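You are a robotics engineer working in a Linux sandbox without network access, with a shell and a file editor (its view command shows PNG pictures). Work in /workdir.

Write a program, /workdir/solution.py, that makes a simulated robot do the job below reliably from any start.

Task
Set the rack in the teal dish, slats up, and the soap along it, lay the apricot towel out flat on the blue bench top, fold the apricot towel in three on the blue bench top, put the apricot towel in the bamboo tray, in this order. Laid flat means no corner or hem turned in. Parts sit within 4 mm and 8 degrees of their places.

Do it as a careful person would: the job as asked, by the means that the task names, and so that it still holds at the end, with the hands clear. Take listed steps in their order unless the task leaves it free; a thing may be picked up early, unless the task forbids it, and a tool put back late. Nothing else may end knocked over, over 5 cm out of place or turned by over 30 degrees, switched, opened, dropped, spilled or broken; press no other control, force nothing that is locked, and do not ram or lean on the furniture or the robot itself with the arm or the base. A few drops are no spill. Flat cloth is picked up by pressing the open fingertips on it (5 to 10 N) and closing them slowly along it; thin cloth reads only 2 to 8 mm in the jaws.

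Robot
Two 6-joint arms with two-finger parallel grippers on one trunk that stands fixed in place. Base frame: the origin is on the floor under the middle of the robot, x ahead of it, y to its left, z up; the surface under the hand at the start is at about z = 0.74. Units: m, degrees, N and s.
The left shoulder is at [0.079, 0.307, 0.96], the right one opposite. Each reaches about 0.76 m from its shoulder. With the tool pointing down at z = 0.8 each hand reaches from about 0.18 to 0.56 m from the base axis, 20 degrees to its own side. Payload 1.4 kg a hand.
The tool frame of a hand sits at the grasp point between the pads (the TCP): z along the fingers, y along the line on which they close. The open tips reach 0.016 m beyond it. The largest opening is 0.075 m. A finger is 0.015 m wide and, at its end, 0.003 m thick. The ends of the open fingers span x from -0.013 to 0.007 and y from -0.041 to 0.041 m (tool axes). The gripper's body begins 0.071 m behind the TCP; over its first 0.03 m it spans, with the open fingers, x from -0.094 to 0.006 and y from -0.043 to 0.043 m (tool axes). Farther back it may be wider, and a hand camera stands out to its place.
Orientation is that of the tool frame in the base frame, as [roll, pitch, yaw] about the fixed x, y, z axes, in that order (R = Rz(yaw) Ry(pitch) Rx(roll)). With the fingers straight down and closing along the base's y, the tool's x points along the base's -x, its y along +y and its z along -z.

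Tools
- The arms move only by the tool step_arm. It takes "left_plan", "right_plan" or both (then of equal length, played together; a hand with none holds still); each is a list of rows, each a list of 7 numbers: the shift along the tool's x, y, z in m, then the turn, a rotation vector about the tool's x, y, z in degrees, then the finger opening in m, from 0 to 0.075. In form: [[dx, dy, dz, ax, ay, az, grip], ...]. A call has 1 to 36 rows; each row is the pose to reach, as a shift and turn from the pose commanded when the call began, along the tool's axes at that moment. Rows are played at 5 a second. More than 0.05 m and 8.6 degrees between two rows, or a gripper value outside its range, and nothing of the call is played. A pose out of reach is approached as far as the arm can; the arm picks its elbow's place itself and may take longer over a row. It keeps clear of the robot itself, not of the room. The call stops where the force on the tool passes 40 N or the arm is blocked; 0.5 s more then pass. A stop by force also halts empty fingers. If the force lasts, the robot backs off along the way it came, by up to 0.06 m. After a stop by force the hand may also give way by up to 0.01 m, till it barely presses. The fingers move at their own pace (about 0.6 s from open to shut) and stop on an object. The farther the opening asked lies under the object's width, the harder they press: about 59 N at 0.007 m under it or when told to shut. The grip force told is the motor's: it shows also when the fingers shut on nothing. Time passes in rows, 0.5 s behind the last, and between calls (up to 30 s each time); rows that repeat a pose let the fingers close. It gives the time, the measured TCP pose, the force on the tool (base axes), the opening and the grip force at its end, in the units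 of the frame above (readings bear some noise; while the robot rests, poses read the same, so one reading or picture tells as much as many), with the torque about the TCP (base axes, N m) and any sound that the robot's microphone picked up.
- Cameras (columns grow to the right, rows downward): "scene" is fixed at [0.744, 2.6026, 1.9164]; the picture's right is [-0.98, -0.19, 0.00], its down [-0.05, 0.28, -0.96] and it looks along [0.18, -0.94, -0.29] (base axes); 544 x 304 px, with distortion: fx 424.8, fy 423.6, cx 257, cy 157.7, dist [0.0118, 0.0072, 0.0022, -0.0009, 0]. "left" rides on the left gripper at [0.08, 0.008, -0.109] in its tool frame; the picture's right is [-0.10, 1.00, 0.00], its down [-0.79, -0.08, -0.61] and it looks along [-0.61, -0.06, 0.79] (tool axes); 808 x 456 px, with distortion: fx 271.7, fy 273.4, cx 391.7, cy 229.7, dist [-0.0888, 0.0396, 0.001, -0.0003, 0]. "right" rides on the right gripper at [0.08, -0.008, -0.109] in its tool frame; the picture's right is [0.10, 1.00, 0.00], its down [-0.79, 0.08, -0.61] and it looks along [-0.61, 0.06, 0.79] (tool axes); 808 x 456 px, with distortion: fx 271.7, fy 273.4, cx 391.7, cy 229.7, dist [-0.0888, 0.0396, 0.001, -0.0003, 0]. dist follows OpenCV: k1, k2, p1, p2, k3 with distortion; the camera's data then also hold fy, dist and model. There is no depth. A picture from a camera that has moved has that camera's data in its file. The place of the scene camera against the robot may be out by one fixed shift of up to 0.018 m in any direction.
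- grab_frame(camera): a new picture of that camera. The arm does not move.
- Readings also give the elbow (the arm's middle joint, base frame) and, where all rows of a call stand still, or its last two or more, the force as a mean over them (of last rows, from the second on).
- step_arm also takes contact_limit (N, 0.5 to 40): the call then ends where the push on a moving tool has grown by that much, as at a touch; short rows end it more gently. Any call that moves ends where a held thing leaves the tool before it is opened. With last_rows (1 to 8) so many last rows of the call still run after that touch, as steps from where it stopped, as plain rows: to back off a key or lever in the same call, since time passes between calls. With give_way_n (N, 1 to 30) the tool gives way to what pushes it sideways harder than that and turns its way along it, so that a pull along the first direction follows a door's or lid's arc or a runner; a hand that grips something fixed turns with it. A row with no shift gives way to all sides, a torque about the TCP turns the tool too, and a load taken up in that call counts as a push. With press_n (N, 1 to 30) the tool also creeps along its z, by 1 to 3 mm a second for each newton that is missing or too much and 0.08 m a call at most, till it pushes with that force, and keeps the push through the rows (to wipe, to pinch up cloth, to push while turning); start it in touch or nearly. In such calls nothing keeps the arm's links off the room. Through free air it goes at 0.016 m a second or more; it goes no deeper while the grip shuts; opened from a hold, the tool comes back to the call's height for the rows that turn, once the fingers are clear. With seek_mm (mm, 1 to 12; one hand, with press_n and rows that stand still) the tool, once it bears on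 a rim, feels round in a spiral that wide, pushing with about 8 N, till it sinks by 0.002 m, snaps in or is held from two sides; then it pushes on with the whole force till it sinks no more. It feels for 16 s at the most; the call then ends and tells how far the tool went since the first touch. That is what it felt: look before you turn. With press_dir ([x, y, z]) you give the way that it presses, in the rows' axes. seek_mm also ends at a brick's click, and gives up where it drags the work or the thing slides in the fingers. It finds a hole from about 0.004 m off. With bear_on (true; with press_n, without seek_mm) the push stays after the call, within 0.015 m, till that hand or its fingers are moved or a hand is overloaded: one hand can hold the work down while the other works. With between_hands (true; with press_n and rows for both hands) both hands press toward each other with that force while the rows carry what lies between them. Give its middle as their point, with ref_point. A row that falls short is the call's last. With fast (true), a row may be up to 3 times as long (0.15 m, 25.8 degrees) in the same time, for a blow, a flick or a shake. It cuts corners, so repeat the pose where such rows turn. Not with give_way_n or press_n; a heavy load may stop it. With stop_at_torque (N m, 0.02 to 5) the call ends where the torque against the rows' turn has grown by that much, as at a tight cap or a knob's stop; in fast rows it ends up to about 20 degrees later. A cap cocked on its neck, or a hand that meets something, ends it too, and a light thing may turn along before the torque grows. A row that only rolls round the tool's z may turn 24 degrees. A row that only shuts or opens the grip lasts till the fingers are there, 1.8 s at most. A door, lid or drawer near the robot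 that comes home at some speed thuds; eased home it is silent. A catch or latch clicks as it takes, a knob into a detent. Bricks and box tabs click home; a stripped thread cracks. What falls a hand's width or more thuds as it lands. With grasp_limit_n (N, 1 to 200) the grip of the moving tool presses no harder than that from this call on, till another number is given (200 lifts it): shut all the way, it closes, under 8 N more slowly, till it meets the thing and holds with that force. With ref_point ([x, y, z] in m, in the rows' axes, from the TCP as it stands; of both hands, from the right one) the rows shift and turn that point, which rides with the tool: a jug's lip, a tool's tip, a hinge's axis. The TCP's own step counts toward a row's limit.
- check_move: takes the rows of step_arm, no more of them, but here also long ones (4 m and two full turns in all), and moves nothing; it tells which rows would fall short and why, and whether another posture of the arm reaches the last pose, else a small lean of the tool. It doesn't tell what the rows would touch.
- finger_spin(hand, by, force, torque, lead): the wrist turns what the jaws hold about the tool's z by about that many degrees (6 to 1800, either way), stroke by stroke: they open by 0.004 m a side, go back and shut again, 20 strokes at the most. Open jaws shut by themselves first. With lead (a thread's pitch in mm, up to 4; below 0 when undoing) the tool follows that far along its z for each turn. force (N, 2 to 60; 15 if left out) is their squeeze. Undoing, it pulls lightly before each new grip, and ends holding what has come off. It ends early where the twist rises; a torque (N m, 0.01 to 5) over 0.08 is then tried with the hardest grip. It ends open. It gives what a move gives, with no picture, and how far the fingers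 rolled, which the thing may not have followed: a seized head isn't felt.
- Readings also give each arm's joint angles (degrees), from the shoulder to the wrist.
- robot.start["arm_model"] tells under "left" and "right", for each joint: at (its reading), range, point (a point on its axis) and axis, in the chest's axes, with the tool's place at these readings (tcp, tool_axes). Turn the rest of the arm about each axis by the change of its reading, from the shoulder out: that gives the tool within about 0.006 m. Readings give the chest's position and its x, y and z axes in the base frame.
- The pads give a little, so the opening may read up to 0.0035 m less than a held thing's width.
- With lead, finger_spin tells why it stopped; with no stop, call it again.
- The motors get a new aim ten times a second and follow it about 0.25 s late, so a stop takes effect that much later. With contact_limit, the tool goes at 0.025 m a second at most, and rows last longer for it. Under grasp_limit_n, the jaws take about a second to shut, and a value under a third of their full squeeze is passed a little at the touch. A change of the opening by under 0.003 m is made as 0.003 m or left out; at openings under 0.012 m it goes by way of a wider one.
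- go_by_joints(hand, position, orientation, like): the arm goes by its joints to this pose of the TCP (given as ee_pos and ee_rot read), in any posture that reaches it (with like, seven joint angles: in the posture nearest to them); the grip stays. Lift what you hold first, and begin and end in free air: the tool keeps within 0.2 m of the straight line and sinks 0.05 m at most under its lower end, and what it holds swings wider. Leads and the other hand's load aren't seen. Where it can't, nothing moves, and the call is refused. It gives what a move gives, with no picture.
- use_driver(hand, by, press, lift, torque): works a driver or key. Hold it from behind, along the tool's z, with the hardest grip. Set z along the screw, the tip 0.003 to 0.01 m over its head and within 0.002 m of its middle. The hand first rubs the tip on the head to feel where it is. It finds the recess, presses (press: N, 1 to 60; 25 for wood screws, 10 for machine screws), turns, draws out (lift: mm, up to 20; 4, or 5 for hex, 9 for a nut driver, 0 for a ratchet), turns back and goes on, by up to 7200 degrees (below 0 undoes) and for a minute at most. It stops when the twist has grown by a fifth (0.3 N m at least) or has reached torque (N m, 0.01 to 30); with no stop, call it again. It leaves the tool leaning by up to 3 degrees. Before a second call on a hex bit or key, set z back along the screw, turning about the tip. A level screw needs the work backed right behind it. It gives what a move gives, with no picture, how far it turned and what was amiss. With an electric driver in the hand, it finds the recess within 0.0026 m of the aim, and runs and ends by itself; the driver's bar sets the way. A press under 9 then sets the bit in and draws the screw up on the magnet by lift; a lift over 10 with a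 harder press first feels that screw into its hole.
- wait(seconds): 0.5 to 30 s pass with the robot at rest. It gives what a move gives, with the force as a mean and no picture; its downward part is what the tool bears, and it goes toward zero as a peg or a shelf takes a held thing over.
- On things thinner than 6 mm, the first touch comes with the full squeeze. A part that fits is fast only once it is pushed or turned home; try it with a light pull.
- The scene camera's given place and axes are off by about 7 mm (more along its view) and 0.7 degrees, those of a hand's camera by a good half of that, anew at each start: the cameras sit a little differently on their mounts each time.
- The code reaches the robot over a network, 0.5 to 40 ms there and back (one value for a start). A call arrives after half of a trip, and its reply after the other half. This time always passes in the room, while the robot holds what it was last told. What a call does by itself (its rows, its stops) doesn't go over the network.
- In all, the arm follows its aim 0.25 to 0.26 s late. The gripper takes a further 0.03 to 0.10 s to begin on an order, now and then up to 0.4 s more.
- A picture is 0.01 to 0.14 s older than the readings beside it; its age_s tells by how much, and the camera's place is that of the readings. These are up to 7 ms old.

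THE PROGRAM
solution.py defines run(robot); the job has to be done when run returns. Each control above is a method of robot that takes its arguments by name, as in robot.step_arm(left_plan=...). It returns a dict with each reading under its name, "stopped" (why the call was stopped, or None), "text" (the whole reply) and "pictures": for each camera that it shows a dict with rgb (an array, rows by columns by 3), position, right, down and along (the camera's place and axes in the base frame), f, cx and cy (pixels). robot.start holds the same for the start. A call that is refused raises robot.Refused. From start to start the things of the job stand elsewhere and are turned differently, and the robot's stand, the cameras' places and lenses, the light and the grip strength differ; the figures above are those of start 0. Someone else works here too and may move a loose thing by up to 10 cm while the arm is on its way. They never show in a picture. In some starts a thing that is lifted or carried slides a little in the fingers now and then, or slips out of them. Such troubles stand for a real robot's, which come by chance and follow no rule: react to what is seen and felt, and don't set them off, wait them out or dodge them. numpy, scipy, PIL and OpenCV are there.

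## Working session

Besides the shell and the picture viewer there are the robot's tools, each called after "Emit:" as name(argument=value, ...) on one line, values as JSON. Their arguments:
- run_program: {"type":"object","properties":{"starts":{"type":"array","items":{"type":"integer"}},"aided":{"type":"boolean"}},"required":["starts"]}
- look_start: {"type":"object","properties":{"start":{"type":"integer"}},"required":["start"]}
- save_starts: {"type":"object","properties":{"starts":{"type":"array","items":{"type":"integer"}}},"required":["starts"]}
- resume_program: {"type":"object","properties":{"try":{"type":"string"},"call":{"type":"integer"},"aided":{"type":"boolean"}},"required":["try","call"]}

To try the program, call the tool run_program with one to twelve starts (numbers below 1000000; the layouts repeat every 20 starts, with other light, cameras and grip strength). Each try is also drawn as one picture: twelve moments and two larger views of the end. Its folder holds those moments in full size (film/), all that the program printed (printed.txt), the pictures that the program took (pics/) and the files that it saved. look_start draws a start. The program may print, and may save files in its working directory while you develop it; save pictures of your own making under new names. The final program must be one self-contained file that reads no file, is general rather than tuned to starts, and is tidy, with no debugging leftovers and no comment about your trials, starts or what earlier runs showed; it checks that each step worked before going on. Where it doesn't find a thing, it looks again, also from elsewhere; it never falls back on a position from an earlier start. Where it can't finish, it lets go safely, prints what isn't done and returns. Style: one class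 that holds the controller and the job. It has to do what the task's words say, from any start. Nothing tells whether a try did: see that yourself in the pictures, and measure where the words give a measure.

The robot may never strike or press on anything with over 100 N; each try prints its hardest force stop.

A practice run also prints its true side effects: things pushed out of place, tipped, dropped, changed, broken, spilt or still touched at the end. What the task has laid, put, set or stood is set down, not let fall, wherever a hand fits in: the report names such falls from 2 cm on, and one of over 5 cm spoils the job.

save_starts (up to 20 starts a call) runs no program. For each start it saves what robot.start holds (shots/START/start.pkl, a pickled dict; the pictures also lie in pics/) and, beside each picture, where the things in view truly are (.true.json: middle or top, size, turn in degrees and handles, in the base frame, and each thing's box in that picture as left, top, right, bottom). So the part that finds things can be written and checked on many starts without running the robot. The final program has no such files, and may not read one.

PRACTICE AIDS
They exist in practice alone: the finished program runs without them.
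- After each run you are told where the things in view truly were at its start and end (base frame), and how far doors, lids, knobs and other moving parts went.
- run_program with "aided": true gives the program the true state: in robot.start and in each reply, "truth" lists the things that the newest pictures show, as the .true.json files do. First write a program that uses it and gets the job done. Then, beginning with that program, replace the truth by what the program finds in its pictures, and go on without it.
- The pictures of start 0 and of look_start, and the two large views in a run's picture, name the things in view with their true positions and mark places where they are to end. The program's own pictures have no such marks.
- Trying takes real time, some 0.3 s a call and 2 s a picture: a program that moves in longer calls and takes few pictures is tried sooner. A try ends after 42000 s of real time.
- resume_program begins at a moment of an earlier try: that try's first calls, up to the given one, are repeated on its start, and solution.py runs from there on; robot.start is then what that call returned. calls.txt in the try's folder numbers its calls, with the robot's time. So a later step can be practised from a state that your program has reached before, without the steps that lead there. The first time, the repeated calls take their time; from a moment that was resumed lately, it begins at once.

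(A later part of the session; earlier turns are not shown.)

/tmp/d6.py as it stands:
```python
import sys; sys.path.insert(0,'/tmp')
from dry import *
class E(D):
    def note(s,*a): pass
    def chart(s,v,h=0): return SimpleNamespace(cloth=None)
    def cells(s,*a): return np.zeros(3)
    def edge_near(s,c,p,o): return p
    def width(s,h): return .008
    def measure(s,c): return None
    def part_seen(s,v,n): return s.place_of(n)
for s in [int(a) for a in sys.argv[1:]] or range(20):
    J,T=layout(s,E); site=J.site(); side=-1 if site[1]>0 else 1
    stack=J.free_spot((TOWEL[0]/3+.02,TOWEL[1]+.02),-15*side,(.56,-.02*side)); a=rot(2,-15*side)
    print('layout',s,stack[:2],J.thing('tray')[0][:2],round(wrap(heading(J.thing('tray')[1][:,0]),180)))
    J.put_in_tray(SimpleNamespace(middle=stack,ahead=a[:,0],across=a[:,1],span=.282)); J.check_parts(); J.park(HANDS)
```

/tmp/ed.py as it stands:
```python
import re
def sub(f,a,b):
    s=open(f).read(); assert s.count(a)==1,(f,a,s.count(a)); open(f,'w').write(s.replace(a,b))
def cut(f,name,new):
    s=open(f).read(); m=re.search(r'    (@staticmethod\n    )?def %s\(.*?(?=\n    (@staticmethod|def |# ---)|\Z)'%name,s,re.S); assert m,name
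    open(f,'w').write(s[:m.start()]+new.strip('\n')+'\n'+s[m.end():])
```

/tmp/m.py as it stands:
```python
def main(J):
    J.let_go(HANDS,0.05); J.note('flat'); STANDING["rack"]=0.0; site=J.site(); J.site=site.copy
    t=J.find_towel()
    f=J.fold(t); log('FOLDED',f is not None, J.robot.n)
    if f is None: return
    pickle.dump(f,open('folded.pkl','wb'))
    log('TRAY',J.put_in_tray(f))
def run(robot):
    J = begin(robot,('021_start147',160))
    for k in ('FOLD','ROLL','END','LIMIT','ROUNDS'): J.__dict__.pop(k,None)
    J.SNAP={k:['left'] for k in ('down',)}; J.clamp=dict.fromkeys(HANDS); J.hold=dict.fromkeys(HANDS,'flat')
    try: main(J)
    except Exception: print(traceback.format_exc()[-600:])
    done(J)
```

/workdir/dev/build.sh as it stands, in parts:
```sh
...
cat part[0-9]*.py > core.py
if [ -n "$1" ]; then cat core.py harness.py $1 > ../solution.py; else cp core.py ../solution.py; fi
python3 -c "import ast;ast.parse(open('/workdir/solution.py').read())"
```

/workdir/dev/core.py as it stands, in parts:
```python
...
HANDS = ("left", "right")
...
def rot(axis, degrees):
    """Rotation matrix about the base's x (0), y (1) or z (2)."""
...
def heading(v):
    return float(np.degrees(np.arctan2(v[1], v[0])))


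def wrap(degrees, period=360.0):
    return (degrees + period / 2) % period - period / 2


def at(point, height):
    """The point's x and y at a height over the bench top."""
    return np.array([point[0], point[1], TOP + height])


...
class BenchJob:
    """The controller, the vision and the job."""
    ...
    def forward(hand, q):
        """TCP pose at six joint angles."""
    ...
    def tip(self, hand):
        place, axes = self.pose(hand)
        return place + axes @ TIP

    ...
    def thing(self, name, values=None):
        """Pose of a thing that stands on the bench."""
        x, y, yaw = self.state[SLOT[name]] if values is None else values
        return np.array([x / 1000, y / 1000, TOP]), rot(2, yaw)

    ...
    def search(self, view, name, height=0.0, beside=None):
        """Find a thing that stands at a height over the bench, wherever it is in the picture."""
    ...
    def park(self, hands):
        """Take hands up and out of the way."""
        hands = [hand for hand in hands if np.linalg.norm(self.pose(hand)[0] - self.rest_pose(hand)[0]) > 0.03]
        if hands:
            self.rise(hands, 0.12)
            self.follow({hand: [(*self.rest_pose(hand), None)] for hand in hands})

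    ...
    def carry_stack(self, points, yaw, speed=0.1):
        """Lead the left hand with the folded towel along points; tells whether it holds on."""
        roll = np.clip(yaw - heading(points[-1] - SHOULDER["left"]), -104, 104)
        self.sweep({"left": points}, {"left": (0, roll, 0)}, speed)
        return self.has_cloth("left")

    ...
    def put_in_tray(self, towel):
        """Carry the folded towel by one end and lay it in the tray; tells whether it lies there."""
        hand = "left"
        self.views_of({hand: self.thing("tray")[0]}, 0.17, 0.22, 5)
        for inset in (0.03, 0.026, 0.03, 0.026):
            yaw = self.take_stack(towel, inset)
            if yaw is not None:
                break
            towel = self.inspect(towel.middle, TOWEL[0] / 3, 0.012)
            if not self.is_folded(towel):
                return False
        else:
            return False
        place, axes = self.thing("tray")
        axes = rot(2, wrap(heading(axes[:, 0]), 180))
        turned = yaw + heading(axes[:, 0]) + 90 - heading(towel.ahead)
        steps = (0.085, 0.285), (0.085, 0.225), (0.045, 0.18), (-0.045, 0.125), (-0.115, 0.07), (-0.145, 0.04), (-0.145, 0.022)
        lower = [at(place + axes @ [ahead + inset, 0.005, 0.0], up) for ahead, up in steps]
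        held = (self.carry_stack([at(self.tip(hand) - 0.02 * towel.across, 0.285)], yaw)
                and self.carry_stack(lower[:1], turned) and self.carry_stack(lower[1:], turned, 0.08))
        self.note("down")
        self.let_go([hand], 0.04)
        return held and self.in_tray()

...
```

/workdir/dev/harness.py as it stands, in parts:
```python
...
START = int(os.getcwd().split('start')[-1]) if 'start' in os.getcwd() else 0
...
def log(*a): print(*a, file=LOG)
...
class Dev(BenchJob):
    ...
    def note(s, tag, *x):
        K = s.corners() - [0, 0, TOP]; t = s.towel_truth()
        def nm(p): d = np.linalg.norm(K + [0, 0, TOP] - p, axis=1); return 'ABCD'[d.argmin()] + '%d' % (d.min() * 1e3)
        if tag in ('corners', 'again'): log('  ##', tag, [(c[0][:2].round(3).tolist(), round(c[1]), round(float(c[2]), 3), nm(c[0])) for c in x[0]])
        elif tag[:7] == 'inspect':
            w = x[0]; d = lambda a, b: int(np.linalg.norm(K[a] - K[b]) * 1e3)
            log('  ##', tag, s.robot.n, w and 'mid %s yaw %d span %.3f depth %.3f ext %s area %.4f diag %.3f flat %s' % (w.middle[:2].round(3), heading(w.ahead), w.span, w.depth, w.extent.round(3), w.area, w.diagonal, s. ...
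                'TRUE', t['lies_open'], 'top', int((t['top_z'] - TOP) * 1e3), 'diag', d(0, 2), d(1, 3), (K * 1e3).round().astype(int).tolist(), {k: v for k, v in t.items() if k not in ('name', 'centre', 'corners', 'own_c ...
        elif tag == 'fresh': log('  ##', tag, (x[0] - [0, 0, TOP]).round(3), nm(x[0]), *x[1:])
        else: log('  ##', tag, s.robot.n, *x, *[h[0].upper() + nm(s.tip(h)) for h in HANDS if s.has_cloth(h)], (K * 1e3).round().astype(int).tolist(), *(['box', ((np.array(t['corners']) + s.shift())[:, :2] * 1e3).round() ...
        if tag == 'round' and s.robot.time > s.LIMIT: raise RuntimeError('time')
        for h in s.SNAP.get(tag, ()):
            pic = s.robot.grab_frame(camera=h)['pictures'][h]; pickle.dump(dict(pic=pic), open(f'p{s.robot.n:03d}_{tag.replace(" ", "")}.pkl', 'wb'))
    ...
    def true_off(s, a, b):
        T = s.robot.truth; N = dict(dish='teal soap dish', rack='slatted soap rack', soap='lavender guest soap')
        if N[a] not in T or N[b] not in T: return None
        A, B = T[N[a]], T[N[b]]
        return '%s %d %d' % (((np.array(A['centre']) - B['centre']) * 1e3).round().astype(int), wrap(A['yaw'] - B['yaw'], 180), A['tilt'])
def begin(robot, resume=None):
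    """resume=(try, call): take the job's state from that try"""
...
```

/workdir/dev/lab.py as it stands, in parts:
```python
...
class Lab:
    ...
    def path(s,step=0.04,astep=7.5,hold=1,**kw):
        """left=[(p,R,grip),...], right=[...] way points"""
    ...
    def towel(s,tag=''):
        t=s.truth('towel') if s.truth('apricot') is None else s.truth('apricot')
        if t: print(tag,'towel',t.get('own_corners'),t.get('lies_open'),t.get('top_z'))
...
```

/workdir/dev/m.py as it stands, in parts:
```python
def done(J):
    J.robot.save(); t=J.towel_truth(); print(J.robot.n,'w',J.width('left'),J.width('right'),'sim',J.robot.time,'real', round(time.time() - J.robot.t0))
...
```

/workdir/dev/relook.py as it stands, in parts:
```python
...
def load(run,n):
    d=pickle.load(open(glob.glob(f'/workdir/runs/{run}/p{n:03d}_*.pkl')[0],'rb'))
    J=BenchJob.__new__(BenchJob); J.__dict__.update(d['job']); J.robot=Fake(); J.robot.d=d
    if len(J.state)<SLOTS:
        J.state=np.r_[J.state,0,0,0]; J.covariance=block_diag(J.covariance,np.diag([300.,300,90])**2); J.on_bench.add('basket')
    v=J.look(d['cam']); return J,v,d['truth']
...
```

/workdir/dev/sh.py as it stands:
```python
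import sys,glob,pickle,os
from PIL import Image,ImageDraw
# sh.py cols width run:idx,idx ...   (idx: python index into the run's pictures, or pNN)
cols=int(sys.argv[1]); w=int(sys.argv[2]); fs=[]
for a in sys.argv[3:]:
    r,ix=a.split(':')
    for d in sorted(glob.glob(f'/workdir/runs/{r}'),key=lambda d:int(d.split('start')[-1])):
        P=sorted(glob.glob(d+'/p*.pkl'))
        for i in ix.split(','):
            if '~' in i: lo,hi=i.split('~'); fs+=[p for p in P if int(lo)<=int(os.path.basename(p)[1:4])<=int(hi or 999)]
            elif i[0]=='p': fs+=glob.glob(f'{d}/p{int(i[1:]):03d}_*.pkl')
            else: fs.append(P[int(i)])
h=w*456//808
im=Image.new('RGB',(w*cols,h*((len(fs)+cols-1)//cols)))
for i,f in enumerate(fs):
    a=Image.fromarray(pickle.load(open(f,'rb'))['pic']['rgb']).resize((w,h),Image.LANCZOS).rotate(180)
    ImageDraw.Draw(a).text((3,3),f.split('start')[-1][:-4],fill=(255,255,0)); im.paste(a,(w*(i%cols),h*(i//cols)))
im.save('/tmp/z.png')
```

View /workdir/runs/036_start147/film.png

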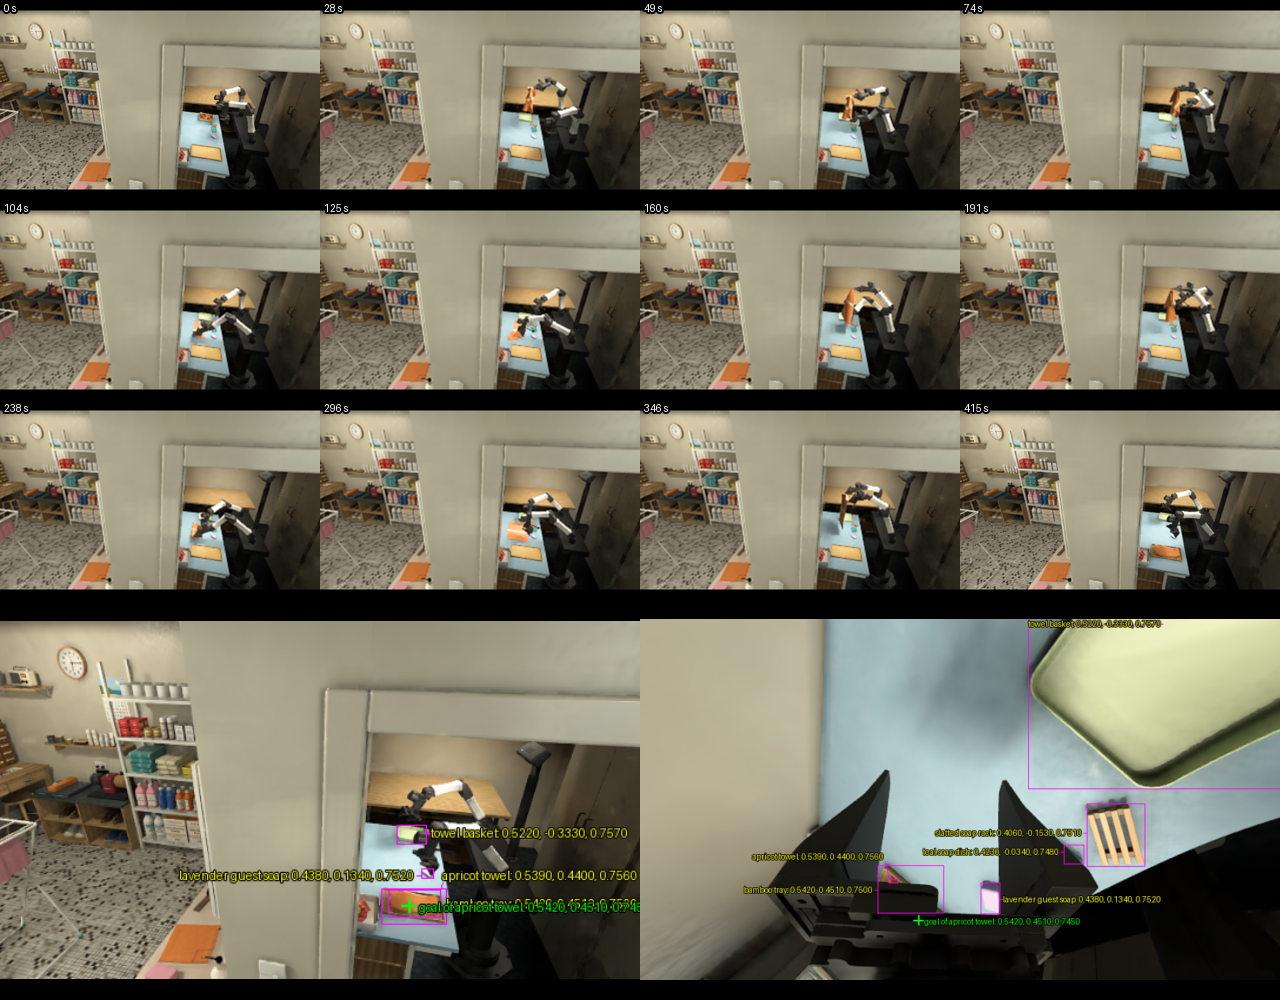

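```bash
cd /workdir/dev; export PYTHONPATH=$PYTHONPATH:.; ls ../runs/036_start147/*.pkl | tail -9; python3 sh.py 3 520 '036*:204~226'
```

```text
../runs/036_start147/p203_left.pkl
../runs/036_start147/p204_right.pkl
../runs/036_start147/p206_left.pkl
../runs/036_start147/p208_left.pkl
../runs/036_start147/p214_left.pkl
../runs/036_start147/p218_down.pkl
../runs/036_start147/p222_left.pkl
../runs/036_start147/p224_left.pkl
../runs/036_start147/p226_left.pkl
```

View /tmp/z.png

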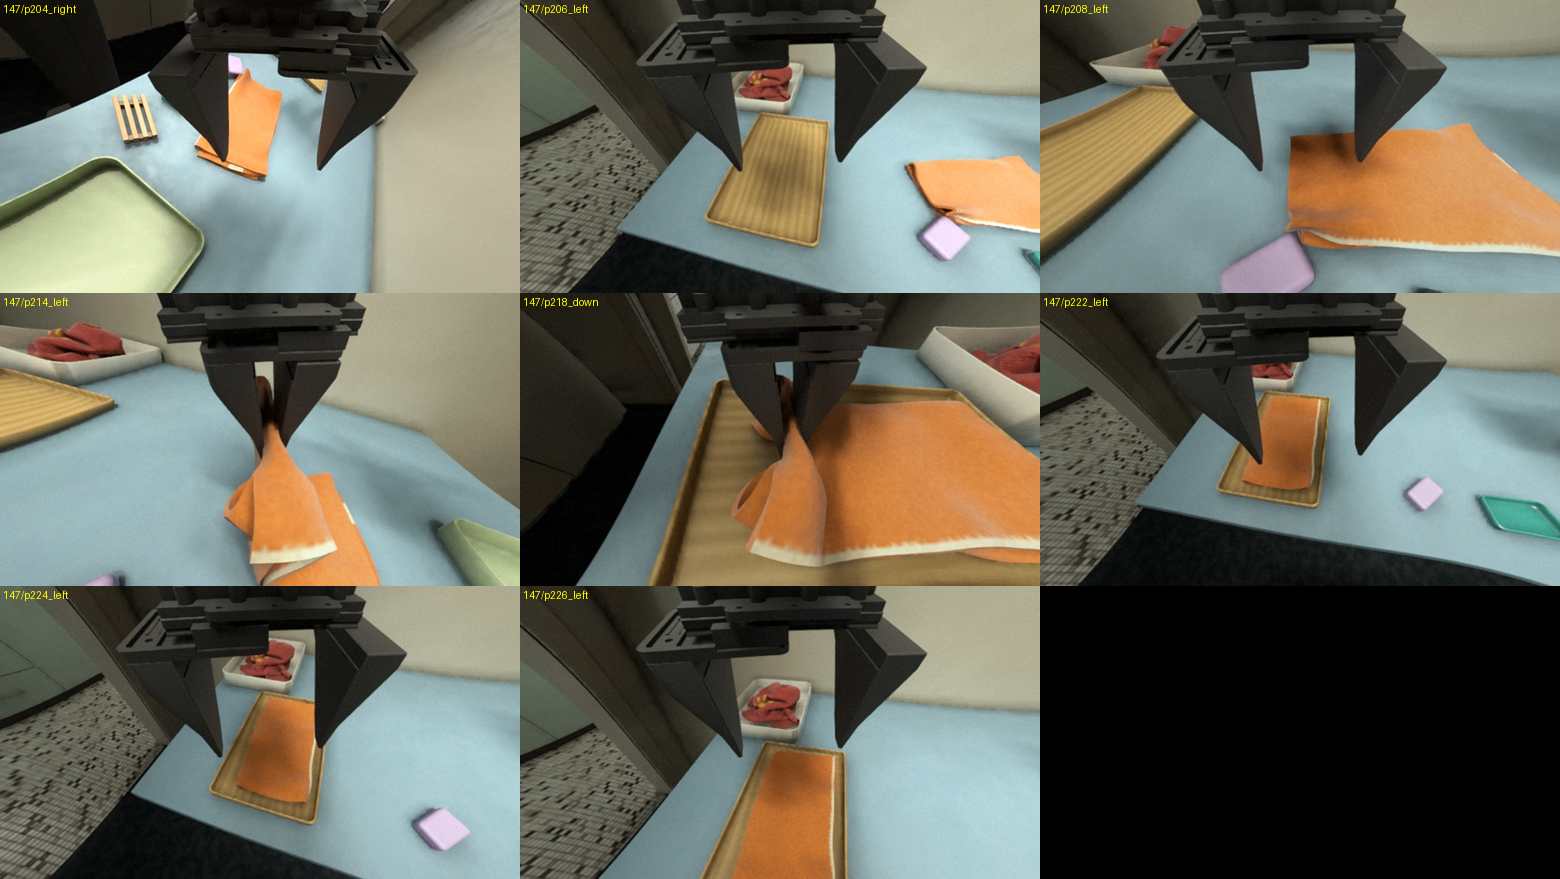

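```bash
cd /workdir; cat > /tmp/s2.py <<'E'
import re,ast,glob,sys,pickle,numpy as np
sys.path.insert(0,'/workdir/dev'); from core import *
for r in sorted(sum([glob.glob('/workdir/runs/'+g) for g in sys.argv[1:]],[])):
    L=open(r+'/log.txt').read().splitlines()
    for i,l in enumerate(L):
        if '## down' in l:
            n=int(l.split()[2]); J=BenchJob.__new__(BenchJob); J.__dict__.update(pickle.load(open(f'{r}/st/{n}.pkl','rb')))
            p,R=J.thing('tray'); R=rot(2,wrap(heading(R[:,0]),180))
            f=lambda K:(np.c_[(np.array(K)[:,:2]-p[:2]*1e3)@R[:2,:2],np.array(K)[:,2:]]).round().astype(int).tolist()
            K=ast.literal_eval(re.search(r'(\[\[.*?\]\])',l)[1]); B=ast.literal_eval(re.search(r'box (\[\[.*?\]\])',l)[1])
            print(r[-12:],'tray',(p[:2]*1e3).round(),'tip',((J.tip('left')-p)@R*1e3).round(),'held',f(K),'box',f(B))
            for x in L[i:i+20]:
                if '## inspect' in x:
                    m=re.search(r'mid \[\s*(\S+)\s+(\S+)\s*\] yaw (\S+) span (\S+) depth (\S+).*TRUE (\S+).*?(\[\[.*?\]\])',x)
                    print('     end',f([[float(m[1])*1e3,float(m[2])*1e3]]),m[3],m[4],m[5],m[6],f(ast.literal_eval(m[7]))); break
E
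python3 /tmp/s2.py '034*' '035*' '036*'
```

```text
034_start147 tray [542. 461.] tip [-80.  -9.  22.] held [[-100, -81, 51], [136, -82, 21], [123, 25, 8], [-101, 27, 8]] box [[-88, 42], [-100, -81], [150, -94], [140, 59]]
034_start147 tray [542. 461.] tip [-70.   4.  27.] held [[-79, -66, 67], [146, -56, 33], [124, 38, 8], [-94, 42, 8]] box [[-94, 42], [-79, -66], [157, -74], [134, 86]]
     end [[18, -4]] 1 0.164 0.265 0.36 [[-110, -93, 19], [144, -48, 20], [138, 38, 8], [-111, 46, 8]]
034_start147 tray [542. 461.] tip [-78.   2.  26.] held [[-105, -68, 41], [136, -39, 21], [154, 34, 8], [-103, 42, 8]] box [[-103, 42], [-105, -68], [140, -78], [118, 94]]
     end [[18, -4]] 1 0.164 0.265 0.36 [[-110, -93, 19], [144, -48, 20], [138, 38, 8], [-111, 46, 8]]
034_start147 tray [542. 461.] tip [-83.  -1.  26.] held [[-104, -75, 35], [145, -48, 20], [139, 38, 8], [-107, 35, 8]] box [[-107, 35], [-104, -75], [151, -88], [135, 79]]
     end [[18, -4]] 1 0.164 0.265 0.36 [[-110, -93, 19], [144, -48, 20], [138, 38, 8], [-111, 46, 8]]
035_start200 tray [473. 486.] tip [-97.  -1.  22.] held [[115, 64, 8], [-111, 75, 16], [-131, -64, 30], [120, -97, 27]] box [[-131, -64], [120, -97], [130, 60], [-111, 75]]
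     end [[1, -19]] -7 0.168 0.263 0.38 [[115, 64, 8], [-110, 79, 16], [-134, -79, 8], [120, -97, 27]]
035_start201 tray [428. 551.] tip [-95.   2.  21.] held [[152, -66, 19], [-113, -68, 13], [-115, 47, 8], [91, 48, 8]] box [[-109, 56], [-113, -68], [152, -66], [120, 91]]
     end [[13, 10]] 0 0.160 0.288 0.36 [[152, -66, 19], [-111, -79, 8], [-118, 60, 8], [91, 48, 8]]
035_start209 tray [472. 362.] tip [-94.  -6.  25.] held [[-88, 63, 8], [88, -15, 8], [80, -131, 46], [-113, -63, 46]] box [[-113, -63], [104, -129], [137, 10], [-88, 63]]
     end [[-3, -34]] -21 0.156 0.281 0.35 [[-85, 72, 8], [88, -16, 8], [79, -132, 47], [-150, -59, 13]]
035_start215 tray [522. 383.] tip [-100.   -7.   27.] held [[116, 27, 9], [-85, 81, 17], [-118, -61, 60], [85, -96, 9]] box [[-118, -61], [97, -88], [117, 34], [-85, 81]]
     end [[-10, -19]] -6 0.158 0.256 0.33 [[116, 26, 9], [-88, 84, 18], [-142, -74, 12], [85, -96, 8]]
036_start147 tray [541. 461.] tip [-91.  -1.  23.] held [[-100, -77, 73], [130, -79, 36], [92, 25, 8], [-112, 39, 8]] box [[-112, 39], [-100, -77], [132, -82], [126, 63]]
     end [[6, -6]] 2 0.155 0.286 0.35 [[-129, -79, 13], [130, -79, 36], [92, 25, 8], [-112, 61, 8]]
```

```bash
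cd /workdir/dev; export PYTHONPATH=$PYTHONPATH:.; python3 - <<'E'
from ed import *
sub('part7_fold.py','''        steps = (0.085, 0.285), (0.085, 0.225), (0.045, 0.18), (-0.045, 0.125), (-0.115, 0.07), (-0.145, 0.04), (-0.145, 0.022)
        lower = [at(place + axes @ [ahead + inset, 0.005, 0.0], up) for ahead, up in steps]
        held = (self.carry_stack([at(self.tip(hand) - 0.02 * towel.across, 0.285)], yaw)
                and self.carry_stack(lower[:1], turned) and self.carry_stack(lower[1:], turned, 0.08))
''','''        steps = ((0.14, 0.32), (0.14, 0.28), (0.115, 0.235), (0.075, 0.18), (-0.015, 0.125), (-0.085, 0.07), (-0.115, 0.04),
                 (-0.115, 0.022))  # the free end touches down while the hand comes back, so that it trails
        lower = [at(place + axes @ [ahead, 0.008, 0.0], up) for ahead, up in steps]
        held = self.carry_stack([at(self.tip(hand) - 0.02 * towel.across, 0.33)], yaw) and self.carry_stack(lower[:1], turned)
        self.note("hanging")
        held = held and self.carry_stack(lower[1:], turned, 0.08)
''')
sub('harness.py',"if tag in ('stroke', 'down')","if tag in ('stroke', 'down', 'hanging')")
E
cat > /tmp/full.py <<'E'
def run(robot):
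    J = begin(robot); J.LIMIT=560
    for name in ('fold','put_in_tray','check_parts','seat'):
        def wrap_(f,name):
            def g(*a):
                r=f(*a); log('  ##',name.upper(),J.robot.n,round(J.robot.time),bool(r),J.true_off('rack','dish'),'|',J.true_off('soap','dish')); return r
            return g
        setattr(Dev,name,wrap_(getattr(Dev,name),name))
    try: J.run()
    except Exception: print(traceback.format_exc()[-600:])
    print('steps',J.steps_done); done(J)
    if START%20 in (3,6) and J.steps_done==5:
      try:
        q=np.array([10.,62.,5.,60.,90.,0.]); p,R=J.forward('right',q)
        r=J.robot.go_by_joints(hand='right',position=p.tolist(),like=np.insert(q,2,0.).tolist(),orientation=Rotation.from_matrix(R).as_euler('xyz',degrees=True).tolist())
        J.reading.update(r); log('ELBOW',p,r['right_joint angles']); J.park(HANDS); log('ELBOW',J.reading['right_joint angles'])
      except Exception: log('ELBOW',traceback.format_exc()[-400:])
E
cat g_common.py /tmp/full.py > m.py; ./build.sh m.py; python3 /tmp/d6.py 2>&1 | tail -20; python3 -c "
from core import *
print(BenchJob.forward('right',np.array([10.,62.,5.,60.,90.,0.])))"; grep -n "def park" -A14 part*.py
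```

```text
layout 0 [ 0.57 -0.03] [0.472 0.482] -2
layout 1 [0.56 0.03] [0.433 0.551] -4
layout 2 [ 0.56 -0.02] [0.37  0.478] 5
layout 3 [0.56 0.02] [0.423 0.463] -4
layout 4 [ 0.56 -0.02] [0.419 0.403] -5
layout 5 [0.585 0.07 ] [0.528 0.512] -7
layout 6 [0.56 0.02] [0.435 0.388] 1
layout 7 [0.57 0.02] [0.542 0.451] 0
layout 8 [ 0.585 -0.02 ] [0.53  0.359] 4
layout 9 [ 0.56 -0.02] [0.474 0.36 ] -8
layout 10 [0.56 0.02] [0.465 0.474] 2
layout 11 [0.62 0.05] [0.532 0.622] 1
layout 12 [0.56 0.02] [0.426 0.503] 5
layout 13 [0.62 0.03] [0.511 0.501] 1
layout 14 [0.56 0.03] [0.379 0.476] -5
layout 15 [0.56 0.09] [0.523 0.386] 4
layout 16 [0.605 0.04 ] [0.515 0.531] -3
layout 17 [0.56 0.02] [0.472 0.47 ] -6
layout 18 [0.56 0.02] [0.477 0.397] -5
layout 19 [0.62 0.02] [0.535 0.554] 4
(array([ 0.67118177, -0.19223216,  1.0551438 ]), array([[-0.5926721 , -0.17364818,  0.78650244],
       [-0.10450408,  0.98480775,  0.1386816 ],
       [-0.79863551,  0.        , -0.60181502]]))
part3_parts.py:12:    def park(self, hands):
part3_parts.py-13-        """Take hands up and out of the way."""
part3_parts.py-14-        hands = [hand for hand in hands if np.linalg.norm(self.pose(hand)[0] - self.rest_pose(hand)[0]) > 0.03]
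part3_parts.py-15-        if hands:
part3_parts.py-16-            self.rise(hands, 0.12)
part3_parts.py-17-            self.follow({hand: [(*self.rest_pose(hand), None)] for hand in hands})
part3_parts.py-18-
part3_parts.py-19-    def lookouts(self, first):
part3_parts.py-20-        """Pictures of the bench from one place after another, beginning with the given hand."""
part3_parts.py-21-        for x, y, z, yaw, tilt in ((0.33, 0.13, 0.95, -10, 0), (0.42, 0.3, 0.98, -60, 10), (0.3, 0.3, 0.99, 15, 5),
part3_parts.py-22-                                   (0.5, 0.1, 0.98, -25, 25), (0.26, 0.05, 0.93, -30, 0), (0.55, 0.35, 0.98, 10, 25)):
part3_parts.py-23-            for hand in (first, OTHER[first]):
part3_parts.py-24-                self.park([OTHER[hand]])
part3_parts.py-25-                self.rise([hand], 0.12)
part3_parts.py-26-                self.move(hand, np.array([x, y * SIDE[hand], z]), facing(yaw * SIDE[hand], tilt), hold=1)
```

Emit:
run_program(starts=[303,305,306,307,309,311,312,313,314,317,318,319], aided=true)

```text
start 303: the program ran to its end; ended at 155 s after 144 calls; force stops 0; side effects: guest dish is still touched; picture: runs/037_start303/film.png
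truly, at the start (base frame, m): teal soap dish middle [0.348, -0.039, 0.748], turned 94.0 degrees; slatted soap rack middle [0.32, -0.168, 0.751], turned -91.0 degrees; lavender guest soap middle [0.328, 0.106, 0.752], turned 91.0 degrees; apricot towel middle [0.43, -0.345, 0.76], its own corners [[0.351, -0.239, 0.769], [0.327, -0.418, 0.747], [0.5, -0.452, 0.782], [0.533, -0.265, 0.747]], 31% lying open; blue bench top top [0.578, 0.12, 0.74], turned -90.0 degrees; guest tray top [0.423, 0.463, 0.745], turned -94.0 degrees; bamboo tray middle [0.423, 0.463, 0.75], turned -94.0 degrees; towel basket middle [0.432, -0.345, 0.757], turned -98.0 degrees
truly, at the end (base frame, m): teal soap dish middle [0.271, -0.399, 0.949], turned 1.0 degrees; slatted soap rack middle [0.262, -0.399, 0.953], turned -180.0 degrees; lavender guest soap middle [0.328, 0.106, 0.752], turned 91.0 degrees; apricot towel middle [0.43, -0.345, 0.76], its own corners [[0.351, -0.239, 0.769], [0.327, -0.418, 0.747], [0.5, -0.452, 0.782], [0.533, -0.265, 0.747]], 31% lying open; blue bench top top [0.578, 0.12, 0.74], turned -90.0 degrees; guest tray top [0.423, 0.463, 0.745], turned -94.0 degrees; towel basket middle [0.432, -0.345, 0.757], turned -98.0 degrees; bamboo tray middle [0.423, 0.463, 0.75], turned -94.0 degrees
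Stopped: the rack is not to be seen. Not done: the rack in the dish, the soap on the rack, the towel laid flat, the towel folded, the towel in the tray.
steps 0
144 w 0.075 0.0503 sim 155.1 real 1226

start 305: the program ran to its end; ended at 558 s after 374 calls; force stops 0; side effects: none; picture: runs/037_start305/film.png
truly, at the start (base frame, m): teal soap dish middle [0.446, 0.018, 0.748], turned -78.0 degrees; slatted soap rack middle [0.386, -0.11, 0.751], turned -95.0 degrees; lavender guest soap middle [0.418, 0.133, 0.752], turned -7.0 degrees; apricot towel middle [0.573, -0.253, 0.76], its own corners [[0.508, -0.139, 0.769], [0.462, -0.313, 0.747], [0.629, -0.368, 0.782], [0.685, -0.187, 0.747]], 31% lying open; blue bench top top [0.678, 0.17, 0.74], turned -90.0 degrees; guest tray top [0.529, 0.512, 0.745], turned -97.0 degrees; towel basket middle [0.575, -0.254, 0.757], turned -105.0 degrees
truly, at the end (base frame, m): teal soap dish middle [0.454, 0.008, 0.748], turned -76.0 degrees; slatted soap rack middle [0.453, 0.006, 0.755], turned -77.0 degrees; lavender guest soap middle [0.453, 0.006, 0.778], turned -76.0 degrees; apricot towel middle [0.527, 0.504, 0.757], its own corners [[0.386, 0.431, 0.748], [0.648, 0.443, 0.772], [0.652, 0.572, 0.748], [0.426, 0.501, 0.748]], 34% lying open; blue bench top top [0.678, 0.17, 0.74], turned -90.0 degrees; guest tray top [0.529, 0.512, 0.745], turned -97.0 degrees; bamboo tray middle [0.529, 0.512, 0.75], turned -97.0 degrees; towel basket middle [0.575, -0.254, 0.757], turned -105.0 degrees
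steps 5
374 w 0.0746 0.0746 sim 558.4 real 5279

start 306: the program ran to its end; ended at 555 s after 380 calls; force stops 0; side effects: none; picture: runs/037_start306/film.png
truly, at the start (base frame, m): teal soap dish middle [0.337, -0.116, 0.748], turned 12.0 degrees; slatted soap rack middle [0.307, -0.271, 0.751], turned -137.0 degrees; lavender guest soap middle [0.303, 0.044, 0.752], turned 62.0 degrees; apricot towel middle [0.512, -0.345, 0.76], its own corners [[0.381, -0.328, 0.769], [0.493, -0.47, 0.747], [0.637, -0.369, 0.782], [0.526, -0.215, 0.747]], 32% lying open; blue bench top top [0.578, 0.02, 0.74], turned -90.0 degrees; guest tray top [0.435, 0.388, 0.745], turned -89.0 degrees; bamboo tray middle [0.435, 0.388, 0.75], turned -89.0 degrees; towel basket middle [0.513, -0.344, 0.757], turned -52.0 degrees
truly, at the end (base frame, m): teal soap dish middle [0.337, -0.116, 0.748], turned 12.0 degrees; slatted soap rack middle [0.339, -0.117, 0.755], turned -169.0 degrees; lavender guest soap middle [0.338, -0.116, 0.778], turned 12.0 degrees; apricot towel middle [0.416, 0.384, 0.754], its own corners [[0.554, 0.421, 0.748], [0.297, 0.432, 0.748], [0.283, 0.322, 0.761], [0.545, 0.316, 0.762]], 38% lying open; blue bench top top [0.578, 0.02, 0.74], turned -90.0 degrees; guest tray top [0.435, 0.388, 0.745], turned -89.0 degrees; bamboo tray middle [0.435, 0.388, 0.75], turned -89.0 degrees; towel basket middle [0.513, -0.344, 0.757], turned -52.0 degrees
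steps 5
378 w 0.075 0.075 sim 550.0 real 5762

start 307: the program ran to its end; ended at 582 s after 406 calls; force stops 0; side effects: none; picture: runs/037_start307/film.png
truly, at the start (base frame, m): teal soap dish middle [0.423, -0.034, 0.748], turned -88.0 degrees; slatted soap rack middle [0.422, -0.153, 0.751], turned 151.0 degrees; lavender guest soap middle [0.438, 0.134, 0.752], turned 132.0 degrees; apricot towel middle [0.521, -0.329, 0.76], its own corners [[0.439, -0.226, 0.769], [0.42, -0.405, 0.747], [0.593, -0.435, 0.782], [0.622, -0.247, 0.747]], 31% lying open; blue bench top top [0.678, 0.12, 0.74], turned -90.0 degrees; guest tray top [0.542, 0.451, 0.745], turned -90.0 degrees; towel basket middle [0.523, -0.33, 0.757], turned -96.0 degrees; bamboo tray middle [0.542, 0.451, 0.75], turned -90.0 degrees
truly, at the end (base frame, m): teal soap dish middle [0.423, -0.034, 0.748], turned -88.0 degrees; slatted soap rack middle [0.421, -0.033, 0.755], turned -87.0 degrees; lavender guest soap middle [0.421, -0.032, 0.778], turned 93.0 degrees; apricot towel middle [0.623, 0.054, 0.762], its own corners [[0.48, 0.087, 0.743], [0.599, 0.095, 0.744], [0.668, 0.198, 0.771], [0.598, 0.065, 0.781]], 29% lying open; blue bench top top [0.678, 0.12, 0.74], turned -90.0 degrees; guest tray top [0.542, 0.451, 0.745], turned -90.0 degrees; towel basket middle [0.523, -0.33, 0.757], turned -96.0 degrees; bamboo tray middle [0.542, 0.451, 0.75], turned -90.0 degrees
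Stopped: time. Not done: the towel laid flat, the towel folded, the towel in the tray.
steps 2
406 w 0.075 0.0747 sim 581.6 real 5975

start 309: the program ran to its end; ended at 394 s after 247 calls; force stops 0; side effects: none; picture: runs/037_start309/film.png
truly, at the start (base frame, m): teal soap dish middle [0.348, -0.137, 0.748], turned -114.0 degrees; slatted soap rack middle [0.359, -0.252, 0.751], turned -176.0 degrees; lavender guest soap middle [0.352, 0.005, 0.752], turned 96.0 degrees; apricot towel middle [0.419, -0.434, 0.76], its own corners [[0.351, -0.321, 0.769], [0.31, -0.497, 0.747], [0.479, -0.547, 0.782], [0.529, -0.364, 0.747]], 31% lying open; blue bench top top [0.628, 0.02, 0.74], turned -90.0 degrees; guest tray top [0.474, 0.36, 0.745], turned -98.0 degrees; towel basket middle [0.421, -0.434, 0.757], turned -103.0 degrees; bamboo tray middle [0.474, 0.36, 0.75], turned -98.0 degrees
truly, at the end (base frame, m): teal soap dish middle [0.348, -0.137, 0.748], turned -114.0 degrees; slatted soap rack middle [0.347, -0.137, 0.755], turned -114.0 degrees; lavender guest soap middle [0.347, -0.138, 0.778], turned 66.0 degrees; apricot towel middle [0.465, 0.346, 0.756], its own corners [[0.622, 0.373, 0.748], [0.361, 0.42, 0.748], [0.324, 0.318, 0.769], [0.576, 0.254, 0.762]], 36% lying open; blue bench top top [0.628, 0.02, 0.74], turned -90.0 degrees; guest tray top [0.474, 0.36, 0.745], turned -98.0 degrees; towel basket middle [0.421, -0.434, 0.757], turned -103.0 degrees; bamboo tray middle [0.474, 0.36, 0.75], turned -98.0 degrees
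steps 5
247 w 0.0747 0.0747 sim 393.6 real 4455

start 311: the program ran to its end; ended at 472 s after 289 calls; force stops 0; side effects: none; picture: runs/037_start311/film.png
truly, at the start (base frame, m): teal soap dish middle [0.431, 0.084, 0.748], turned 41.0 degrees; slatted soap rack middle [0.416, -0.059, 0.751], turned 56.0 degrees; lavender guest soap middle [0.392, 0.199, 0.752], turned 64.0 degrees; apricot towel middle [0.481, -0.249, 0.76], its own corners [[0.397, -0.148, 0.769], [0.382, -0.328, 0.747], [0.556, -0.353, 0.782], [0.58, -0.164, 0.747]], 31% lying open; blue bench top top [0.678, 0.22, 0.74], turned -90.0 degrees; guest tray top [0.531, 0.622, 0.745], turned -89.0 degrees; towel basket middle [0.483, -0.249, 0.757], turned -95.0 degrees
truly, at the end (base frame, m): teal soap dish middle [0.431, 0.083, 0.748], turned 41.0 degrees; slatted soap rack middle [0.432, 0.084, 0.755], turned 41.0 degrees; lavender guest soap middle [0.432, 0.082, 0.778], turned 41.0 degrees; apricot towel middle [0.535, 0.611, 0.756], its own corners [[0.665, 0.53, 0.775], [0.405, 0.543, 0.756], [0.414, 0.674, 0.749], [0.676, 0.634, 0.749]], 36% lying open; blue bench top top [0.678, 0.22, 0.74], turned -90.0 degrees; guest tray top [0.531, 0.622, 0.745], turned -89.0 degrees; towel basket middle [0.483, -0.249, 0.757], turned -95.0 degrees; bamboo tray middle [0.531, 0.622, 0.75], turned -89.0 degrees
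steps 5
289 w 0.0749 0.075 sim 472.2 real 5579

start 312: the program ran to its end; ended at 127 s after 104 calls; force stops 0; side effects: none; picture: runs/037_start312/film.png
truly, at the start (base frame, m): teal soap dish middle [0.344, -0.023, 0.748], turned -26.0 degrees; slatted soap rack middle [0.303, -0.146, 0.751], turned -63.0 degrees; lavender guest soap middle [0.313, 0.091, 0.752], turned -64.0 degrees; apricot towel middle [0.378, -0.333, 0.76], its own corners [[0.297, -0.229, 0.769], [0.276, -0.408, 0.747], [0.449, -0.438, 0.782], [0.479, -0.251, 0.747]], 31% lying open; blue bench top top [0.578, 0.12, 0.74], turned -90.0 degrees; guest tray top [0.426, 0.503, 0.745], turned -85.0 degrees; towel basket middle [0.38, -0.333, 0.757], turned -97.0 degrees
truly, at the end (base frame, m): teal soap dish middle [0.344, -0.023, 0.748], turned -26.0 degrees; slatted soap rack middle [0.345, -0.023, 0.755], turned 155.0 degrees; lavender guest soap middle [0.345, -0.025, 0.778], turned 154.0 degrees; apricot towel middle [0.378, -0.333, 0.76], its own corners [[0.297, -0.229, 0.769], [0.276, -0.408, 0.747], [0.449, -0.438, 0.782], [0.479, -0.251, 0.747]], 31% lying open; blue bench top top [0.578, 0.12, 0.74], turned -90.0 degrees; guest tray top [0.426, 0.503, 0.745], turned -85.0 degrees; towel basket middle [0.38, -0.333, 0.757], turned -97.0 degrees; bamboo tray middle [0.426, 0.503, 0.75], turned -85.0 degrees
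Stopped: the basket is not to be seen. Not done: the towel laid flat, the towel folded, the towel in the tray.
steps 2
104 w 0.075 0.075 sim 126.5 real 802

start 313: the program ran to its end; ended at 558 s after 309 calls; force stops 0; side effects: none; picture: runs/037_start313/film.png
truly, at the start (base frame, m): teal soap dish middle [0.446, 0.017, 0.748], turned -115.0 degrees; slatted soap rack middle [0.422, -0.111, 0.751], turned -101.0 degrees; lavender guest soap middle [0.403, 0.165, 0.752], turned 28.0 degrees; apricot towel middle [0.517, -0.284, 0.76], its own corners [[0.433, -0.182, 0.769], [0.418, -0.362, 0.747], [0.592, -0.387, 0.782], [0.616, -0.199, 0.747]], 32% lying open; blue bench top top [0.678, 0.17, 0.74], turned -90.0 degrees; guest tray top [0.511, 0.501, 0.745], turned -89.0 degrees; towel basket middle [0.519, -0.284, 0.757], turned -95.0 degrees
truly, at the end (base frame, m): teal soap dish middle [0.446, 0.017, 0.748], turned -115.0 degrees; slatted soap rack middle [0.446, 0.019, 0.755], turned -114.0 degrees; lavender guest soap middle [0.446, 0.016, 0.778], turned -114.0 degrees; apricot towel middle [0.506, 0.483, 0.754], its own corners [[0.653, 0.41, 0.753], [0.391, 0.402, 0.753], [0.366, 0.552, 0.752], [0.621, 0.548, 0.748]], 37% lying open; blue bench top top [0.678, 0.17, 0.74], turned -90.0 degrees; guest tray top [0.511, 0.501, 0.745], turned -89.0 degrees; bamboo tray middle [0.511, 0.501, 0.75], turned -89.0 degrees; towel basket middle [0.519, -0.284, 0.757], turned -95.0 degrees
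steps 5
309 w 0.075 0.075 sim 558.4 real 5881

start 314: the program ran to its end; ended at 163 s after 146 calls; force stops 0; side effects: none; picture: runs/037_start314/film.png
truly, at the start (base frame, m): teal soap dish middle [0.28, -0.088, 0.748], turned 174.0 degrees; slatted soap rack middle [0.262, -0.233, 0.751], turned -97.0 degrees; lavender guest soap middle [0.215, 0.04, 0.752], turned 75.0 degrees; apricot towel middle [0.415, -0.284, 0.76], its own corners [[0.314, -0.2, 0.769], [0.332, -0.379, 0.747], [0.508, -0.372, 0.782], [0.497, -0.183, 0.747]], 31% lying open; blue bench top top [0.528, 0.07, 0.74], turned -90.0 degrees; guest tray top [0.379, 0.476, 0.745], turned -95.0 degrees; towel basket middle [0.417, -0.284, 0.757], turned -84.0 degrees
truly, at the end (base frame, m): teal soap dish middle [0.28, -0.088, 0.748], turned 174.0 degrees; slatted soap rack middle [0.28, -0.087, 0.755], turned 174.0 degrees; lavender guest soap middle [0.215, 0.04, 0.752], turned 75.0 degrees; apricot towel middle [0.415, -0.284, 0.76], its own corners [[0.314, -0.2, 0.769], [0.332, -0.379, 0.747], [0.508, -0.372, 0.782], [0.497, -0.183, 0.747]], 31% lying open; blue bench top top [0.528, 0.07, 0.74], turned -90.0 degrees; guest tray top [0.379, 0.476, 0.745], turned -95.0 degrees; bamboo tray middle [0.379, 0.476, 0.75], turned -95.0 degrees; towel basket middle [0.417, -0.284, 0.757], turned -84.0 degrees
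Stopped: the soap would not sit in its place. Not done: the soap on the rack, the towel laid flat, the towel folded, the towel in the tray.
steps 1
146 w 0.075 0.0747 sim 163.1 real 862

start 317: the program ran to its end; ended at 459 s after 276 calls; force stops 0; side effects: none; picture: runs/037_start317/film.png
truly, at the start (base frame, m): teal soap dish middle [0.353, -0.065, 0.748], turned -102.0 degrees; slatted soap rack middle [0.368, -0.199, 0.751], turned 0.0 degrees; lavender guest soap middle [0.386, 0.113, 0.752], turned 160.0 degrees; apricot towel middle [0.534, -0.303, 0.76], its own corners [[0.446, -0.205, 0.769], [0.438, -0.385, 0.747], [0.613, -0.403, 0.782], [0.629, -0.214, 0.747]], 31% lying open; blue bench top top [0.628, 0.12, 0.74], turned -90.0 degrees; guest tray top [0.472, 0.47, 0.745], turned -96.0 degrees; bamboo tray middle [0.472, 0.47, 0.75], turned -96.0 degrees; towel basket middle [0.536, -0.303, 0.757], turned -93.0 degrees
truly, at the end (base frame, m): teal soap dish middle [0.353, -0.065, 0.748], turned -102.0 degrees; slatted soap rack middle [0.353, -0.065, 0.755], turned 78.0 degrees; lavender guest soap middle [0.353, -0.066, 0.778], turned 80.0 degrees; apricot towel middle [0.454, 0.483, 0.755], its own corners [[0.342, 0.407, 0.774], [0.591, 0.433, 0.759], [0.561, 0.517, 0.748], [0.32, 0.526, 0.754]], 39% lying open; blue bench top top [0.628, 0.12, 0.74], turned -90.0 degrees; guest tray top [0.472, 0.47, 0.745], turned -96.0 degrees; bamboo tray middle [0.472, 0.47, 0.75], turned -96.0 degrees; towel basket middle [0.536, -0.303, 0.757], turned -93.0 degrees
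steps 5
276 w 0.0748 0.0746 sim 459.4 real 4856

start 318: the program ran to its end; ended at 578 s after 332 calls; force stops 0; side effects: none; picture: runs/037_start318/film.png
truly, at the start (base frame, m): teal soap dish middle [0.359, -0.096, 0.748], turned -111.0 degrees; slatted soap rack middle [0.371, -0.255, 0.751], turned -87.0 degrees; lavender guest soap middle [0.378, 0.049, 0.752], turned -96.0 degrees; apricot towel middle [0.545, -0.362, 0.76], its own corners [[0.434, -0.291, 0.769], [0.474, -0.466, 0.747], [0.648, -0.437, 0.782], [0.613, -0.25, 0.747]], 31% lying open; blue bench top top [0.628, 0.02, 0.74], turned -90.0 degrees; guest tray top [0.477, 0.397, 0.745], turned -95.0 degrees; towel basket middle [0.547, -0.361, 0.757], turned -77.0 degrees
truly, at the end (base frame, m): teal soap dish middle [0.359, -0.096, 0.748], turned -111.0 degrees; slatted soap rack middle [0.36, -0.097, 0.755], turned 67.0 degrees; lavender guest soap middle [0.36, -0.095, 0.778], turned -110.0 degrees; apricot towel middle [0.57, 0.042, 0.744], its own corners [[0.427, -0.168, 0.747], [0.663, -0.165, 0.743], [0.684, 0.266, 0.743], [0.428, 0.245, 0.749]], 95% lying open; blue bench top top [0.628, 0.02, 0.74], turned -90.0 degrees; guest tray top [0.477, 0.397, 0.745], turned -95.0 degrees; bamboo tray middle [0.477, 0.397, 0.75], turned -95.0 degrees; towel basket middle [0.547, -0.361, 0.757], turned -77.0 degrees
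Stopped: time. Not done: the towel laid flat, the towel folded, the towel in the tray.
steps 2
332 w 0.0497 0.0506 sim 577.6 real 6580

start 319: the program ran to its end; ended at 128 s after 110 calls; force stops 0; side effects: guest rack is still touched; guest dish is still touched; picture: runs/037_start319/film.png
truly, at the start (base frame, m): teal soap dish middle [0.436, 0.048, 0.748], turned -112.0 degrees; slatted soap rack middle [0.41, -0.111, 0.751], turned 78.0 degrees; lavender guest soap middle [0.439, 0.161, 0.752], turned 177.0 degrees; apricot towel middle [0.48, -0.293, 0.76], its own corners [[0.378, -0.211, 0.769], [0.399, -0.39, 0.747], [0.575, -0.38, 0.782], [0.56, -0.19, 0.747]], 31% lying open; blue bench top top [0.678, 0.17, 0.74], turned -90.0 degrees; guest tray top [0.535, 0.554, 0.745], turned -86.0 degrees; towel basket middle [0.482, -0.293, 0.757], turned -83.0 degrees
truly, at the end (base frame, m): teal soap dish middle [0.272, -0.393, 0.953], turned -180.0 degrees; slatted soap rack middle [0.275, -0.393, 0.959], turned 0.0 degrees; lavender guest soap middle [0.439, 0.161, 0.752], turned 177.0 degrees; apricot towel middle [0.48, -0.293, 0.76], its own corners [[0.378, -0.211, 0.769], [0.399, -0.39, 0.747], [0.575, -0.38, 0.782], [0.56, -0.19, 0.747]], 31% lying open; blue bench top top [0.678, 0.17, 0.74], turned -90.0 degrees; guest tray top [0.535, 0.554, 0.745], turned -86.0 degrees; towel basket middle [0.482, -0.293, 0.757], turned -83.0 degrees; bamboo tray middle [0.535, 0.554, 0.75], turned -86.0 degrees
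Stopped: the rack is not to be seen. Not done: the rack in the dish, the soap on the rack, the towel laid flat, the towel folded, the towel in the tray.
steps 0
110 w 0.0659 0.0493 sim 128.4 real 989
```

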